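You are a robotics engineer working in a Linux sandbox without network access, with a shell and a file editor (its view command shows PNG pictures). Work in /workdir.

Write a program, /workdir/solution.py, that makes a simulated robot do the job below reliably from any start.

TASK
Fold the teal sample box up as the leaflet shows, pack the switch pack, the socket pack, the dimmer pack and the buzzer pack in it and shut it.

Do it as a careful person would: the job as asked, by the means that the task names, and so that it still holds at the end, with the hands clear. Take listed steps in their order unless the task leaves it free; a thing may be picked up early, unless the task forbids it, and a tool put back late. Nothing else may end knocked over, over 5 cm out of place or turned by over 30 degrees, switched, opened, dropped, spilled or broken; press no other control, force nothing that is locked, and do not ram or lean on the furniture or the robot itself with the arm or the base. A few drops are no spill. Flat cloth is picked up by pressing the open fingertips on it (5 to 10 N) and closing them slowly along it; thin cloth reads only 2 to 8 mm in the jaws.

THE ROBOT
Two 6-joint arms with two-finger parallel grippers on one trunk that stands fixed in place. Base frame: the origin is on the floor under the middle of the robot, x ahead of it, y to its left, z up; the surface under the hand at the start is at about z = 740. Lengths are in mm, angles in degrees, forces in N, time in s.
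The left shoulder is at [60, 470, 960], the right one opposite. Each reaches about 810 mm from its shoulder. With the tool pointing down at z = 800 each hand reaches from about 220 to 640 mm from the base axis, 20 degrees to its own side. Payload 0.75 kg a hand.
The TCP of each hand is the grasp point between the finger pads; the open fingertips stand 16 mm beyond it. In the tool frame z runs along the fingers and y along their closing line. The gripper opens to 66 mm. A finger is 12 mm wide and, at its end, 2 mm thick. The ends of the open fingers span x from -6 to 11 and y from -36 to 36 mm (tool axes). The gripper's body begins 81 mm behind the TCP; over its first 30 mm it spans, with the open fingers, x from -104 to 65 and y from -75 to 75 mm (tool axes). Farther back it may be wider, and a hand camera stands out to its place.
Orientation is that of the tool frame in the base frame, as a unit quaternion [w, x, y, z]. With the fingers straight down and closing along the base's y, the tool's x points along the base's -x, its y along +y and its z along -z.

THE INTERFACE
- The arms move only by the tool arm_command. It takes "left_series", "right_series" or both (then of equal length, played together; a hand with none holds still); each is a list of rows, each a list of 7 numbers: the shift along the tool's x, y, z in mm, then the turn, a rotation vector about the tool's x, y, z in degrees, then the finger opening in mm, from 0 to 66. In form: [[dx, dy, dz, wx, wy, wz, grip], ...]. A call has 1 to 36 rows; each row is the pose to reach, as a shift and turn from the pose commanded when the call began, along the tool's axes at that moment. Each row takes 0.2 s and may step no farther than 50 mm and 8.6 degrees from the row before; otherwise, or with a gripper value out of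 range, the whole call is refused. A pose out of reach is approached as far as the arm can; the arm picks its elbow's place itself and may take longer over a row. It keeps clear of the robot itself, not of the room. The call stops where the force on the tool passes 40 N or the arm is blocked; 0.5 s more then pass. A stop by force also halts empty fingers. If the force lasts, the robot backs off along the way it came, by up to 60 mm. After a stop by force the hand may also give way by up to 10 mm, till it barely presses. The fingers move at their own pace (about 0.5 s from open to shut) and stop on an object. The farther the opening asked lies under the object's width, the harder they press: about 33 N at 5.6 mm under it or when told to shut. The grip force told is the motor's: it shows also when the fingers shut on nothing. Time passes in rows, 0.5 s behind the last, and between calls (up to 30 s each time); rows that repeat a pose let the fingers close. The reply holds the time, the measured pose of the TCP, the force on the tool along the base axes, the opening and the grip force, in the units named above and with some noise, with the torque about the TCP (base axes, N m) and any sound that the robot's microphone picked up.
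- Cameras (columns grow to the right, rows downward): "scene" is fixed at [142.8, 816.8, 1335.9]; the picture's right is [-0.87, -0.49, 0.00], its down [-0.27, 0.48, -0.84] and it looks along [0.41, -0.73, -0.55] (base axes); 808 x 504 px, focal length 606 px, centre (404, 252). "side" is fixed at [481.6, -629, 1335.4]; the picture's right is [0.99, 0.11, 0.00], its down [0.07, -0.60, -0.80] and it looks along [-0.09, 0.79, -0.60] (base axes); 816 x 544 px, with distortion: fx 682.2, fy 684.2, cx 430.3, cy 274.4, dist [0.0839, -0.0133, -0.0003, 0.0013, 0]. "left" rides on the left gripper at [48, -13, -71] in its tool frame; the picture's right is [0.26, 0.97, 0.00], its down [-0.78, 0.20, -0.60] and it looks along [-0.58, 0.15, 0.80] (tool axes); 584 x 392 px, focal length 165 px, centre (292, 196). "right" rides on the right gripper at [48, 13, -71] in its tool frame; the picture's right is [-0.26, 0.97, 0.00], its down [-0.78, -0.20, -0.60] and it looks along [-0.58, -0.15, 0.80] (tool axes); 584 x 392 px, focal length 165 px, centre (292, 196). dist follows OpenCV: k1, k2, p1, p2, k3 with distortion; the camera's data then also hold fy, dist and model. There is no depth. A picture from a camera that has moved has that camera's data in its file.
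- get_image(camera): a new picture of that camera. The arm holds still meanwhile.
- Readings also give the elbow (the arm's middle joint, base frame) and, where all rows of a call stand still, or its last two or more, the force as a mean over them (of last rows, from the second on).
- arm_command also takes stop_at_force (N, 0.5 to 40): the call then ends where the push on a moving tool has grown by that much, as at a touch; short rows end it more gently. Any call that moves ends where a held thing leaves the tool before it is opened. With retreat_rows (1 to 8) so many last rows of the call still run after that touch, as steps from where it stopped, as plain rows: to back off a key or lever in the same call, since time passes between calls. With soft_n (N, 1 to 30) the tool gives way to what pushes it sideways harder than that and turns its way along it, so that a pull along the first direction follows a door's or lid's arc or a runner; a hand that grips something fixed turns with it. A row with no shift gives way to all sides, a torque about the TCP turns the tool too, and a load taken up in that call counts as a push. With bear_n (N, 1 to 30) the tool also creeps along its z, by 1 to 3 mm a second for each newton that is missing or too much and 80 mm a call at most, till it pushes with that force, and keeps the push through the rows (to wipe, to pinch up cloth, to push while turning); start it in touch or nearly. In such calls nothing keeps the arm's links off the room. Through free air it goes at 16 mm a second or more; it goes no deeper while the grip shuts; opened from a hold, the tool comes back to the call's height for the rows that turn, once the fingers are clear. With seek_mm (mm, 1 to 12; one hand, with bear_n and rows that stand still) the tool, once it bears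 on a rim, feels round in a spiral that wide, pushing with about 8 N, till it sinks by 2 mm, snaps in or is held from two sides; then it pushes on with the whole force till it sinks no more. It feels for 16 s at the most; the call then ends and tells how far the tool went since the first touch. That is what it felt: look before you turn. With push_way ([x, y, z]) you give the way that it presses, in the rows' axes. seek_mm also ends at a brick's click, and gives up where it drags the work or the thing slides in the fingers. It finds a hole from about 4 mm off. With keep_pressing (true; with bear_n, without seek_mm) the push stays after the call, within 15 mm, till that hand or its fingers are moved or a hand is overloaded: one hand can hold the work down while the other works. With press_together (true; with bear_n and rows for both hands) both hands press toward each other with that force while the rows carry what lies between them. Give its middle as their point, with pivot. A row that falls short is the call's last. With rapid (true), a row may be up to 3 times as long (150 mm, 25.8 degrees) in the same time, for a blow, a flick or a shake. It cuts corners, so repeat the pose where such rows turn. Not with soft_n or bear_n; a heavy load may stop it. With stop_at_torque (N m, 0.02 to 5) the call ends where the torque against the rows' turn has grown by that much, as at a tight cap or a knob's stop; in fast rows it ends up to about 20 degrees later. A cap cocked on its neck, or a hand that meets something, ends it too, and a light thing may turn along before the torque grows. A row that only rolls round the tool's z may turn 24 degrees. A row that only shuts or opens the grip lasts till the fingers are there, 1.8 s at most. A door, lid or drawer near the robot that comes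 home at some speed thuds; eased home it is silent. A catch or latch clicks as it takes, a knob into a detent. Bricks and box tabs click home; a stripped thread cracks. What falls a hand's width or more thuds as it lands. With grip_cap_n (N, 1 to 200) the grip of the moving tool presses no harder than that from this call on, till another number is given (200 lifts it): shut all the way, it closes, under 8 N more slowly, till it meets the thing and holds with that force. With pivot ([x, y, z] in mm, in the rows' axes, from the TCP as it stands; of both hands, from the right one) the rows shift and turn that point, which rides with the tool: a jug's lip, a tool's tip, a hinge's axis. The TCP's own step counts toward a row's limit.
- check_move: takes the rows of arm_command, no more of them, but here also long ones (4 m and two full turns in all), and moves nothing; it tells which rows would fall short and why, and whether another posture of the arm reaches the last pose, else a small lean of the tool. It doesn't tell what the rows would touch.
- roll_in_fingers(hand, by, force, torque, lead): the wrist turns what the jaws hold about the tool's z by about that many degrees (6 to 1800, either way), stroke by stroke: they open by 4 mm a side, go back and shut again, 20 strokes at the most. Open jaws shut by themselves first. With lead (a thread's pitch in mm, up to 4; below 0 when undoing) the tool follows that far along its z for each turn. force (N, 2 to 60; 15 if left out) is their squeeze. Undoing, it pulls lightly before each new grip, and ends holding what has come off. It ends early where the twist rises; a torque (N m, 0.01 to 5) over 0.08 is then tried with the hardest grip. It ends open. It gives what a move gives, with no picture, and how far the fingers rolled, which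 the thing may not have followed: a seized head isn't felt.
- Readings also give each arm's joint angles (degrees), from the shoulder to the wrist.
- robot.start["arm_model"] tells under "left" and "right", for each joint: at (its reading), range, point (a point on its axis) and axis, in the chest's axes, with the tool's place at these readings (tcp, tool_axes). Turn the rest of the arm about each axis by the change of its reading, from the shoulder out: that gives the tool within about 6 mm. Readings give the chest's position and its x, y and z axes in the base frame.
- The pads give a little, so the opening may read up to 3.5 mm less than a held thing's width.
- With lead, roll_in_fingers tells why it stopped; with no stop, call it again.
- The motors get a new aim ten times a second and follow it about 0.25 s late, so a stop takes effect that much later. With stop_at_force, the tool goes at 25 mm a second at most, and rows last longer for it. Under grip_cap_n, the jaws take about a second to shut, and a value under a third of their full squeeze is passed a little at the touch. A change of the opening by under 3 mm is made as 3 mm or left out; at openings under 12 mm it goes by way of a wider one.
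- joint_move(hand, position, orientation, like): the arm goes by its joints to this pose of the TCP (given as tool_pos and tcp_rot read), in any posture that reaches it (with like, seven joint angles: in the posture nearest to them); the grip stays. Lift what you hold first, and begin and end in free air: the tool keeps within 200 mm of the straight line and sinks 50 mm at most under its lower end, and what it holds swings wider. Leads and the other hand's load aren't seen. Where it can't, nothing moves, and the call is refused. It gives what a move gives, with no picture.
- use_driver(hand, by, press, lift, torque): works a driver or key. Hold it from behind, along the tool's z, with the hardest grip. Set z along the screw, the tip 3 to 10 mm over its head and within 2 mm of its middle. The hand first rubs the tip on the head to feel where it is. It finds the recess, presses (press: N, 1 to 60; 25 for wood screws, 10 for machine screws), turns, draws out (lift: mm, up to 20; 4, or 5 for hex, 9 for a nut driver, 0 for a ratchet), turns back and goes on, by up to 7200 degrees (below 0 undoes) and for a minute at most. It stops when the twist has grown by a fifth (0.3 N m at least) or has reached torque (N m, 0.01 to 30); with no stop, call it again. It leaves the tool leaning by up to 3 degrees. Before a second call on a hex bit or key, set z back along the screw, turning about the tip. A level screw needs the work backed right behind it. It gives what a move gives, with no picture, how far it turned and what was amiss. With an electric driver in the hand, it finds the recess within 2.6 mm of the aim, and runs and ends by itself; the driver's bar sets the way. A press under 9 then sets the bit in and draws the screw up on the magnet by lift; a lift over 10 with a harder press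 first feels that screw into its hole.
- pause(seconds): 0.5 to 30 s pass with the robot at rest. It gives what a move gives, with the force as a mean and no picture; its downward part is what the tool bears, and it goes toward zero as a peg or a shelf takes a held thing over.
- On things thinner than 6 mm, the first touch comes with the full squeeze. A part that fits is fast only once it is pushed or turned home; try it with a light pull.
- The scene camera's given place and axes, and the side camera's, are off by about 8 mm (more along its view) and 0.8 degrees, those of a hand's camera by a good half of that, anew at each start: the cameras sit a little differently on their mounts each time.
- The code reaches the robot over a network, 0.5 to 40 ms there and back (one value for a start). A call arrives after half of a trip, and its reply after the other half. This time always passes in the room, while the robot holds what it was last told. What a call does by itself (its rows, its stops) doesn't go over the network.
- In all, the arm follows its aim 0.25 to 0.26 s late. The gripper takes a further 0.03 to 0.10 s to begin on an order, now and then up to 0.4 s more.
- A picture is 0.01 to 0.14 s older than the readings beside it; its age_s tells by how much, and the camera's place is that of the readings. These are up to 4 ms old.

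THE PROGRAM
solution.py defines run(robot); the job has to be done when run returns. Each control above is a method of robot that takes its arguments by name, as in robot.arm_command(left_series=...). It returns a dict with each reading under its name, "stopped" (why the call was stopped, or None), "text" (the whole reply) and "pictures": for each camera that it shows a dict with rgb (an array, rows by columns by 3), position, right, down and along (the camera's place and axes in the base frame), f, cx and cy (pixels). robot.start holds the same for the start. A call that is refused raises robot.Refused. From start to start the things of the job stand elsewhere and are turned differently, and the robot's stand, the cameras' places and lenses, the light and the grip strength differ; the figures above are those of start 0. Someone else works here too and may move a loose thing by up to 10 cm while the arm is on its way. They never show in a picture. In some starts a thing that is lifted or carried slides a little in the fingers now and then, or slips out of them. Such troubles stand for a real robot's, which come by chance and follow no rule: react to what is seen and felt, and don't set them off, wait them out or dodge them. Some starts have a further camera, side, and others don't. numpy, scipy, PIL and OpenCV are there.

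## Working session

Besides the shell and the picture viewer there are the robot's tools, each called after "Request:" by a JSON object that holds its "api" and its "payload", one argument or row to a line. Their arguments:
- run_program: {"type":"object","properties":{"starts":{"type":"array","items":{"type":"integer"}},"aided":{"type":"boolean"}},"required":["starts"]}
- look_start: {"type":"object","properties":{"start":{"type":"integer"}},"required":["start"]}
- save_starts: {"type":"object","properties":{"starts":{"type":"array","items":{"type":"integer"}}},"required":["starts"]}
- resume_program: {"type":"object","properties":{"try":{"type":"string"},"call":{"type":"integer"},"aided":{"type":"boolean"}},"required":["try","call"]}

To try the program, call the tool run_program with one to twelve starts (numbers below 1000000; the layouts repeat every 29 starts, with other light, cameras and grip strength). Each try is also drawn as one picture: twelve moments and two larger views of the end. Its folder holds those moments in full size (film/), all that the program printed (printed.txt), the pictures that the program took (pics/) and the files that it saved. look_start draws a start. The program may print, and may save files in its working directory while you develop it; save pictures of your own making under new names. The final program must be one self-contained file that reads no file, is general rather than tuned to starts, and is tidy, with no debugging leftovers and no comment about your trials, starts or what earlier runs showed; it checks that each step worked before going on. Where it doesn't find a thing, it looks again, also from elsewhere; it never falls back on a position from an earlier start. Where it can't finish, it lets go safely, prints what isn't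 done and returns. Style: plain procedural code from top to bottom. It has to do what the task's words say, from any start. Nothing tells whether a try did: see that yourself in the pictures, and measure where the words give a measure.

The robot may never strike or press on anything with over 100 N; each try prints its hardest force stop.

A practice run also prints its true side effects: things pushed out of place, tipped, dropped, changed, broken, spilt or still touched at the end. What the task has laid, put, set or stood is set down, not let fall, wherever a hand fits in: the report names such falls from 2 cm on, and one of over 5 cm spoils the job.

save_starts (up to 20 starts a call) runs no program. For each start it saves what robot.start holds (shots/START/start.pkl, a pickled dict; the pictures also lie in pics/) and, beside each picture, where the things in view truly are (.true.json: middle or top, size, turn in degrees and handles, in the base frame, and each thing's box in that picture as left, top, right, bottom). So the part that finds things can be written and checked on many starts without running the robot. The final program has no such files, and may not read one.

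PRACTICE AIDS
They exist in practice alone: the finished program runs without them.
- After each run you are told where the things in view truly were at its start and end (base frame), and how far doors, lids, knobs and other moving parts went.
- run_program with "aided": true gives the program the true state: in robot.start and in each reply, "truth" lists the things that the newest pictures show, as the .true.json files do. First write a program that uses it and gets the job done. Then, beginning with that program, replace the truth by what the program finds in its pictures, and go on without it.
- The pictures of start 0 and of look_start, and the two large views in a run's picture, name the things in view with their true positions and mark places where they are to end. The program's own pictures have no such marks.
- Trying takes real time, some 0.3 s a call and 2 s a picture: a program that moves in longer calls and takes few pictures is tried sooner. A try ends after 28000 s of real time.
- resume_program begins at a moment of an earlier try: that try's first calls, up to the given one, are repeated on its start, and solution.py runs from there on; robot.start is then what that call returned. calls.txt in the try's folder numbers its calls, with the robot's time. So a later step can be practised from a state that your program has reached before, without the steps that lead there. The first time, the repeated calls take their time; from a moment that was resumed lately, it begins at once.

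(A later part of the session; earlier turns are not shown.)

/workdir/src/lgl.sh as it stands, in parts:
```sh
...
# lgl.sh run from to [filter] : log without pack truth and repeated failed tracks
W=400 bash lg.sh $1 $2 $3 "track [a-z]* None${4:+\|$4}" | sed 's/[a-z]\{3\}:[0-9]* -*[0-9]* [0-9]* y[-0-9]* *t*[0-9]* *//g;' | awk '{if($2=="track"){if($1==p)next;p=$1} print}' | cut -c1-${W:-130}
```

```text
truly, parts that move: teal sample box back wall turns from 90 (shut) to 0 (open) degrees: -0 at the start, -1.4 to 90.6 on the way, 87.6 at the end; teal sample box left back ear turns from 90 (shut) to 0 (open) degrees: 0 at the start, -11.4 to 155.1 on the way, 89.4 at the end; teal sample box left side turns from 90 (shut) to 0 (open) degrees: -0 at the start, -0 to 139.8 on the way, 89.4 at the end; teal sample box lid turns from 90 (shut) to 0 (open) degrees: -0 at the start, -0.3 to 93.4 on the way, 93.4 at the end; teal sample box left lid wing turns from 90 (shut) to 0 (open) degrees: 0 at the start, 0 to 172 on the way, 90.7 at the end; teal sample box right back ear turns from 90 (shut) to 0 (open) degrees: 0 at the start, -13.3 to 157.9 on the way, 89.4 at the end; teal sample box right side turns from 90 (shut) to 0 (open) degrees: -0 at the start, -0 to 141.5 on the way, 89.4 at the end; teal sample box right lid wing turns from 90 (shut) to 0 (open) degrees: 0 at the start, 0 to 172 on the way, 96.1 at the end
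0:29/92s 1:211/324s 2:227/361s 3:256/425s 4:273/471s 5:284/500s 6:381/632s 7:401/671s 8:688/1055s 9:707/1083s 10:765/1166s 11:799/1210s 12:832/1252s 13:863/1304s cpu 75 LS=89 RS=89 LF=90 LB=89 RB=89 WT=87 BW=88 LID=93 LW=91 RW=96

start 74: the program ran to its end; ended at 1108 s after 708 calls; force stops 1, the hardest at 40 N; side effects: none; picture: runs/066_start74/film.png
truly, at the start (base frame, mm): teal sample box middle [423.0, 178.0, 741.0], turned 14.0 degrees; switch pack middle [312.0, -122.0, 755.0], turned -141.0 degrees; teal sample box inside top [422.0, 179.0, 743.0], turned 14.0 degrees; socket pack middle [529.0, -322.0, 755.0], turned -31.0 degrees; dimmer pack middle [405.0, -119.0, 755.0], turned 99.0 degrees; buzzer pack middle [434.0, -339.0, 755.0], turned 89.0 degrees; teal sample box left front ear middle [340.0, 59.0, 741.0], turned to -0.0 degrees (shut 90.0, open 0.0); teal sample box left side middle [317.0, 151.0, 741.0], turned to -0.0 degrees (shut 90.0, open 0.0); teal sample box front wall middle [446.0, 86.0, 741.0], turned to -0.0 degrees (shut 90.0, open 0.0); teal sample box wall top middle [453.0, 59.0, 741.0], turned to -0.0 degrees (shut 90.0, open 0.0); teal sample box inner wall middle [460.0, 32.0, 741.0], turned to -0.0 degrees (shut 90.0, open 0.0); teal sample box left back ear middle [294.0, 242.0, 741.0], turned to 0.0 degrees (shut 90.0, open 0.0); teal sample box back wall middle [399.0, 269.0, 741.0], turned to -0.0 degrees (shut 90.0, open 0.0); teal sample box right front ear middle [552.0, 113.0, 741.0], turned to -0.0 degrees (shut 90.0, open 0.0); teal sample box right side middle [528.0, 205.0, 741.0], turned to -0.0 degrees (shut 90.0, open 0.0); teal sample box left lid wing middle [282.0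, 334.0, 741.0], turned to 0.0 degrees (shut 90.0, open 0.0)
truly, at the end (base frame, mm): teal sample box middle [385.0, 131.0, 741.0], turned 0.0 degrees; switch pack middle [418.0, 170.0, 758.0], turned -178.0 degrees; teal sample box inside top [385.0, 133.0, 743.0], turned 0.0 degrees; socket pack middle [349.0, 114.0, 758.0], turned 1.0 degrees; dimmer pack middle [423.0, 121.0, 758.0], turned -179.0 degrees; buzzer pack middle [350.0, 170.0, 758.0], turned -180.0 degrees; teal sample box left back ear middle [329.0, 197.0, 767.0], turned to 89.4 degrees (shut 90.0, open 0.0); teal sample box back wall middle [385.0, 201.0, 767.0], turned to 87.5 degrees (shut 90.0, open 0.0); teal sample box lid middle [385.0, 138.0, 791.0], turned to 93.2 degrees (shut 90.0, open 0.0); teal sample box left lid wing middle [306.0, 136.0, 772.0], turned to 92.8 degrees (shut 90.0, open 0.0); teal sample box right back ear middle [441.0, 197.0, 767.0], turned to 89.4 degrees (shut 90.0, open 0.0); teal sample box left side middle [301.0, 131.0, 767.0], turned to 89.4 degrees (shut 90.0, open 0.0); teal sample box right lid wing middle [462.0, 135.0, 772.0], turned to 96.8 degrees (shut 90.0, open 0.0); teal sample box wall top middle [385.0, 65.0, 792.0], turned to 85.5 degrees (shut 90.0, open 0.0); teal sample box right side middle [469.0, 131.0, 767.0], turned to 89.4 degrees (shut 90.0, open 0.0); teal sample box left front ear middle [330.0, 65.0, 767.0], turned to 89.6 degrees (shut 90.0, open 0.0)
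truly, parts that move: teal sample box left front ear turns from 90 (shut) to 0 (open) degrees: -0 at the start, -12.9 to 153.5 on the way, 89.6 at the end; teal sample box left side turns from 90 (shut) to 0 (open) degrees: -0 at the start, -0 to 140.8 on the way, 89.4 at the end; teal sample box front wall turns from 90 (shut) to 0 (open) degrees: -0 at the start, -7 to 90.6 on the way, 89.4 at the end; teal sample box wall top turns from 90 (shut) to 0 (open) degrees: -0 at the start, -0.2 to 85.5 on the way, 85.5 at the end; teal sample box inner wall turns from 90 (shut) to 0 (open) degrees: -0 at the start, -0 to 127.2 on the way, 93.7 at the end; teal sample box left back ear turns from 90 (shut) to 0 (open) degrees: 0 at the start, -12.9 to 157.7 on the way, 89.4 at the end; teal sample box back wall turns from 90 (shut) to 0 (open) degrees: -0 at the start, -0.9 to 90.6 on the way, 87.5 at the end; teal sample box right front ear turns from 90 (shut) to 0 (open) degrees: -0 at the start, -16.1 to 151.3 on the way, 89.6 at the end
0:28/88s 1:208/325s 2:225/361s 3:252/419s 4:277/473s 5:287/501s 6:396/655s 7:416/695s 8:585/924s 9:602/943s 10:619/968s 11:650/1009s 12:679/1053s 13:706/1101s cpu 64 LS=89 RS=89 LF=90 LB=89 RB=89 WT=86 BW=88 LID=93 LW=93 RW=97
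```

```bash
cd /workdir/src; cd ../runs; for r in 064_start38 066_start59 066_start74; do echo $r; grep -a "WT=\|STEP [789]\|STEP 13" $r/log.txt | grep -av " track " | awk '/STEP 7/{p=1} p' | sed 's/ t[0-9]* / /;s/+\[.*F\([0-9]*\) |/F\1/;s/[a-z]\{3\}:[0-9]* -*[0-9]* [0-9]* y[-0-9]* *t*[0-9]* *//g' | awk '{o=$1" "$2; for(i=3;i<=NF;i++) if($i~/^WT=|^F[0-9]/||$2=="STEP"&&i==3) o=o" "$i; printf "%s; ",o}'; echo; done; sed -n '/^def press_top/,/^def tip_tray/p' ../src/g_skill.py
```

```text
064_start38
486 STEP 7; 498 slide_box:1846 F8 WT=78; 507 tip_tray:2169 F13 WT=74; 508 tip_tray:2171 F16 WT=73; 509 STEP 8; 643 tip_tray:2171 F8 WT=72; 650 press_top:2071 F22 WT=75; 651 press_top:2071 F27 WT=81; 652 STEP 9; 776 STEP 13; 
066_start59
418 STEP 7; 429 slide_box:1859 F7 WT=79; 437 tip_tray:2182 F13 WT=76; 438 tip_tray:2184 F15 WT=75; 439 STEP 8; 664 press_top:2084 F31 WT=84; 665 STEP 9; 780 STEP 13; 
066_start74
396 STEP 7; 403 pinch:1743 F16 WT=82; 405 slide_box:1859 F9 WT=80; 414 tip_tray:2182 F14 WT=78; 415 tip_tray:2184 F15 WT=76; 416 STEP 8; 583 press_top:2084 F27 WT=80; 584 press_top:2084 F33 WT=85; 585 STEP 9; 679 STEP 13; 
def press_top(hand, top):
    """Press on the top of the rolled wall. False if the fingertips go down beside it."""
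    go(hand, [top], step=4, touching=True)
    for force in (7, 14, 21):
        if tip_of(measured(hand))[2] < TABLE + 45 or not go(hand, [top], push=-force * EZ, hold=1):
            break
    return tip_of(measured(hand))[2] > TABLE + 45


def seat_tabs(hand, way):
    """While one hand holds the rolled wall together, the other presses on its top till the tabs click home."""
    other, helper = OTHER[hand], best_way("seat", S["box"], (), -3, (hand, way))
    if helper is None:
        return
    go(hand, [measured(hand)[:2] + (0,)], push=-11 * EZ, grip_cap_n=15)
    let_up()
    S["holding"] = hand, way
    S["angles"].update(ROLLED, **{"wall top": 60, "inner wall": 120})
    travel(other, on_box(seat_pose(helper[4], 30)))
    for aside in (0, -4, 4, -8, 8):
        aside += unplaced(tip_of(measured(hand)), S["box"])[1] + 66
        above, top = (on_box(seat_pose(helper[4], height, aside)) for height in (8, -3))
        go(other, [above])
        settle(other, 1.2)
        on_top = press_top(other, top)
        if on_top:
            held = measured(hand)[:2]
            for force in (10, 6):
                go(hand, [held + (0,)], hold=3, touching=True, grip_cap_n=force)
            go(hand, [held + (opening,) for opening in (12, 12, 12, 16, 16)], touching=True)
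            go(other, [top], push=-20 * EZ, hold=2)
        go(other, [shifted(above, 3 * EZ)])
        if on_top or S["clicks"]:
            break
    go(other, [shifted(above, 30 * EZ), shifted(above, 30 * EZ - 50 * above[1][:, 2])])
    rest(other)
    S["holding"] = None


def roll_front():
    """Stand the front wall up, roll the inner wall over the ears and seat its tabs."""
    for _ in range(9):
        if S["angles"]["front wall"] < 8:
            fold_panel("inner wall")
        hand, way, helper = plan_for("roll")
        make_way(hand, press_pose(helper))
        if not hold_down(OTHER[hand], helper, lambda height: press_pose(helper, height), 16):
            continue
        if not come_to(hand, lift_pose(way, -168, 85)):
            continue
        if S["angles"]["front wall"] < 25:
            lift_front(hand, way)
            see_box(hand, {"front wall": 8}, [{"front wall": angle} for angle in (0, 28, 44)])
            continue
        S["clicks"] = 0
        push = roll_over(hand, way)
        if push is not None and squeeze_shut(hand, way, push):
            seat_tabs(hand, way)
        p, R, _ = measured(hand)
        go(hand, [(p, R, S[hand]["opening"])], touching=True)
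        go(hand, [(p + height * EZ, R, 56) for height in (0, 0, 0, 0, 0, 40, 75)])
        if S["clicks"]:
            S["angles"].update(ROLLED)
        see_box(hand, guesses=[ROLLED] + [{**dict.fromkeys(SIDES, 81), **dict(zip(FRONT, angles))} for angles in (
            (52, 32, 70), (50, 10, 58), (15, 5, 65)) if not S["clicks"]])
        if S["clicks"] and S["angles"]["front wall"] > 80:
            S["angles"].update(ROLLED)
            S["locked"] = tuple(ROLLED)
            S["shunned"].update(way for way in choices(EARS[0])[1][0] if way[0][1] < 100)
            return
    raise GiveUp("the front wall's tabs do not click home")


def press_tabs_home():
    """Handling the tray by its front wall eases the tabs: press them home, or roll the wall again if it has opened."""
    for aside in (0, 0, -4, 4):
        hand, way, _ = plan_for("press")
        if come_to(hand, seat_pose(way, 40)):
            go(hand, [on_box(seat_pose(way, 8, aside))])
            settle(hand, 1.2)
            pressed = press_top(hand, on_box(seat_pose(way, -3, aside)))
            go(hand, [on_box(seat_pose(way, height, aside)) for height in (10, 50)])
            if pressed:
                return
    S["locked"] = ()
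    see_box(hand, guesses=[{}, {**dict.fromkeys(SIDES, 82), **dict(zip(FRONT, (52, 40, 70)))}])
    if S["angles"]["front wall"] < 80:
        roll_front()


def tip_tray(step, angles):
```

```bash
cd /workdir; ls; cd src; wc -l *.py
```

```text
dev
pics
runs
shots
solution.py
src
src_bak_052
src_bak_056
src_bak_057
src_bak_059
src_bak_061
src_bak_063
src_bak_064
src_bak_065
start0
tmp
   212 a_base.py
   144 b_move.py
   249 c_model.py
   381 d_see.py
    41 dry.py
   450 e_plan.py
     4 ed.py
    16 exp_drop.py
   283 f_find.py
   637 g_skill.py
    38 h_main.py
    12 mk.py
    18 ov.py
    25 rv.py
    37 study.py
    87 z_dev.py
  2634 total
```

```bash
cd /workdir/src; cat mk.py; cat ed.py; cat lgl.sh; grep -n "^def " g_skill.py h_main.py
```

```text
# mk.py final | mk.py LAST | mk.py LAST runs(comma) FIRST [state-name [exp.py]]
import sys,glob,pickle
a=sys.argv[1:];src=''.join(open(f).read().rstrip()+'\n\n\n' for f in sorted(glob.glob('/workdir/src/[a-h]_*.py'))).rstrip()+'\n'
if a[:1]!=['final']:
    st=[];first=0
    if len(a)>1:
        first=int(a[2])
        for r in a[1].split(','):
            for d in glob.glob('/workdir/runs/'+r+('' if 'start' in r else '*')):
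                for f in glob.glob(f'{d}/state_{a[3] if len(a)>3 else first}.pkl'): b=open(f,'rb').read();st.append(b.hex());print('resume',d.split('/')[-1],pickle.loads(b)[0])
    src+=open('/workdir/src/z_dev.py').read()+(open(a[4]).read() if len(a)>4 else '')+f"CALLS={__import__('os').environ.get('CALLS',9999)}\nFIRST,LAST,STATE={first},{int(a[0]) if a else 99},{st!r}\n"
open('/workdir/solution.py','w').write(src)
def sub(f,a,b,n=1):
    s=open(f).read();assert a in s,(f,a);open(f,'w').write(s.replace(a,b) if n==0 else s.replace(a,b,n))
def cut(f,a,b,new):
    s=open(f).read();i=s.index(a);j=s.index(b,i) if b else len(s);open(f,'w').write(s[:i]+new+s[j:])
#!/bin/bash
# lgl.sh run from to [filter] : log without pack truth and repeated failed tracks
W=400 bash lg.sh $1 $2 $3 "track [a-z]* None${4:+\|$4}" | sed 's/[a-z]\{3\}:[0-9]* -*[0-9]* [0-9]* y[-0-9]* *t*[0-9]* *//g;' | awk '{if($2=="track"){if($1==p)next;p=$1} print}' | cut -c1-${W:-130}
g_skill.py:3:def on_box(pose):
g_skill.py:7:def come_to(hand, pose):
g_skill.py:18:def pinch(hand, pose, thickest, force):
g_skill.py:26:def take(name, hand, grip):
g_skill.py:53:def holds_pack(hand, grip):
g_skill.py:57:def move_pack(hand, grip, spot, height):
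g_skill.py:65:def set_down(hand, grip, spot, height):
g_skill.py:80:def carry(name, hand, grip, goal):
g_skill.py:113:def put_aside(name, avoided):
g_skill.py:122:def slide_box(struck, legs):
g_skill.py:142:def make_room(steps, needed=1):
g_skill.py:154:def plan_for(step):
g_skill.py:179:def hold_down(hand, way, pose_at, force):
g_skill.py:192:def make_way(hand, helper_pose):
g_skill.py:207:def lever(name, hand, way, start, end, tighter):
g_skill.py:252:def is_raised(name):
g_skill.py:257:def fold_panel(name):
g_skill.py:279:def fold_sides():
g_skill.py:286:def fold_ear(name):
g_skill.py:317:def ear_angle(name, hand, way):
g_skill.py:323:def lift_front(hand, way):
g_skill.py:335:def roll_over(hand, way):
g_skill.py:349:def squeeze_shut(hand, way, push):
g_skill.py:359:def press_top(hand, top):
g_skill.py:368:def seat_tabs(hand, way):
g_skill.py:398:def roll_front():
g_skill.py:432:def press_tabs_home():
g_skill.py:449:def tip_tray(step, angles):
g_skill.py:472:def fold_back_wall():
g_skill.py:484:def fold_lid_parts():
g_skill.py:505:def next_move(name):
g_skill.py:521:def open_the_way(name):
g_skill.py:532:def pack_in(name):
g_skill.py:549:def swing_start():
g_skill.py:555:def get_behind_lid(hand, way, helper):
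g_skill.py:569:def swing_lid(hand, way):
g_skill.py:580:def tuck_flap(hand, way, helper):
g_skill.py:596:def press_lid(hand, way, y, opening):
g_skill.py:603:def is_shut(hand, way):
g_skill.py:613:def shut_lid():
h_main.py:11:def hands_clear():
h_main.py:25:def run(robot):
```

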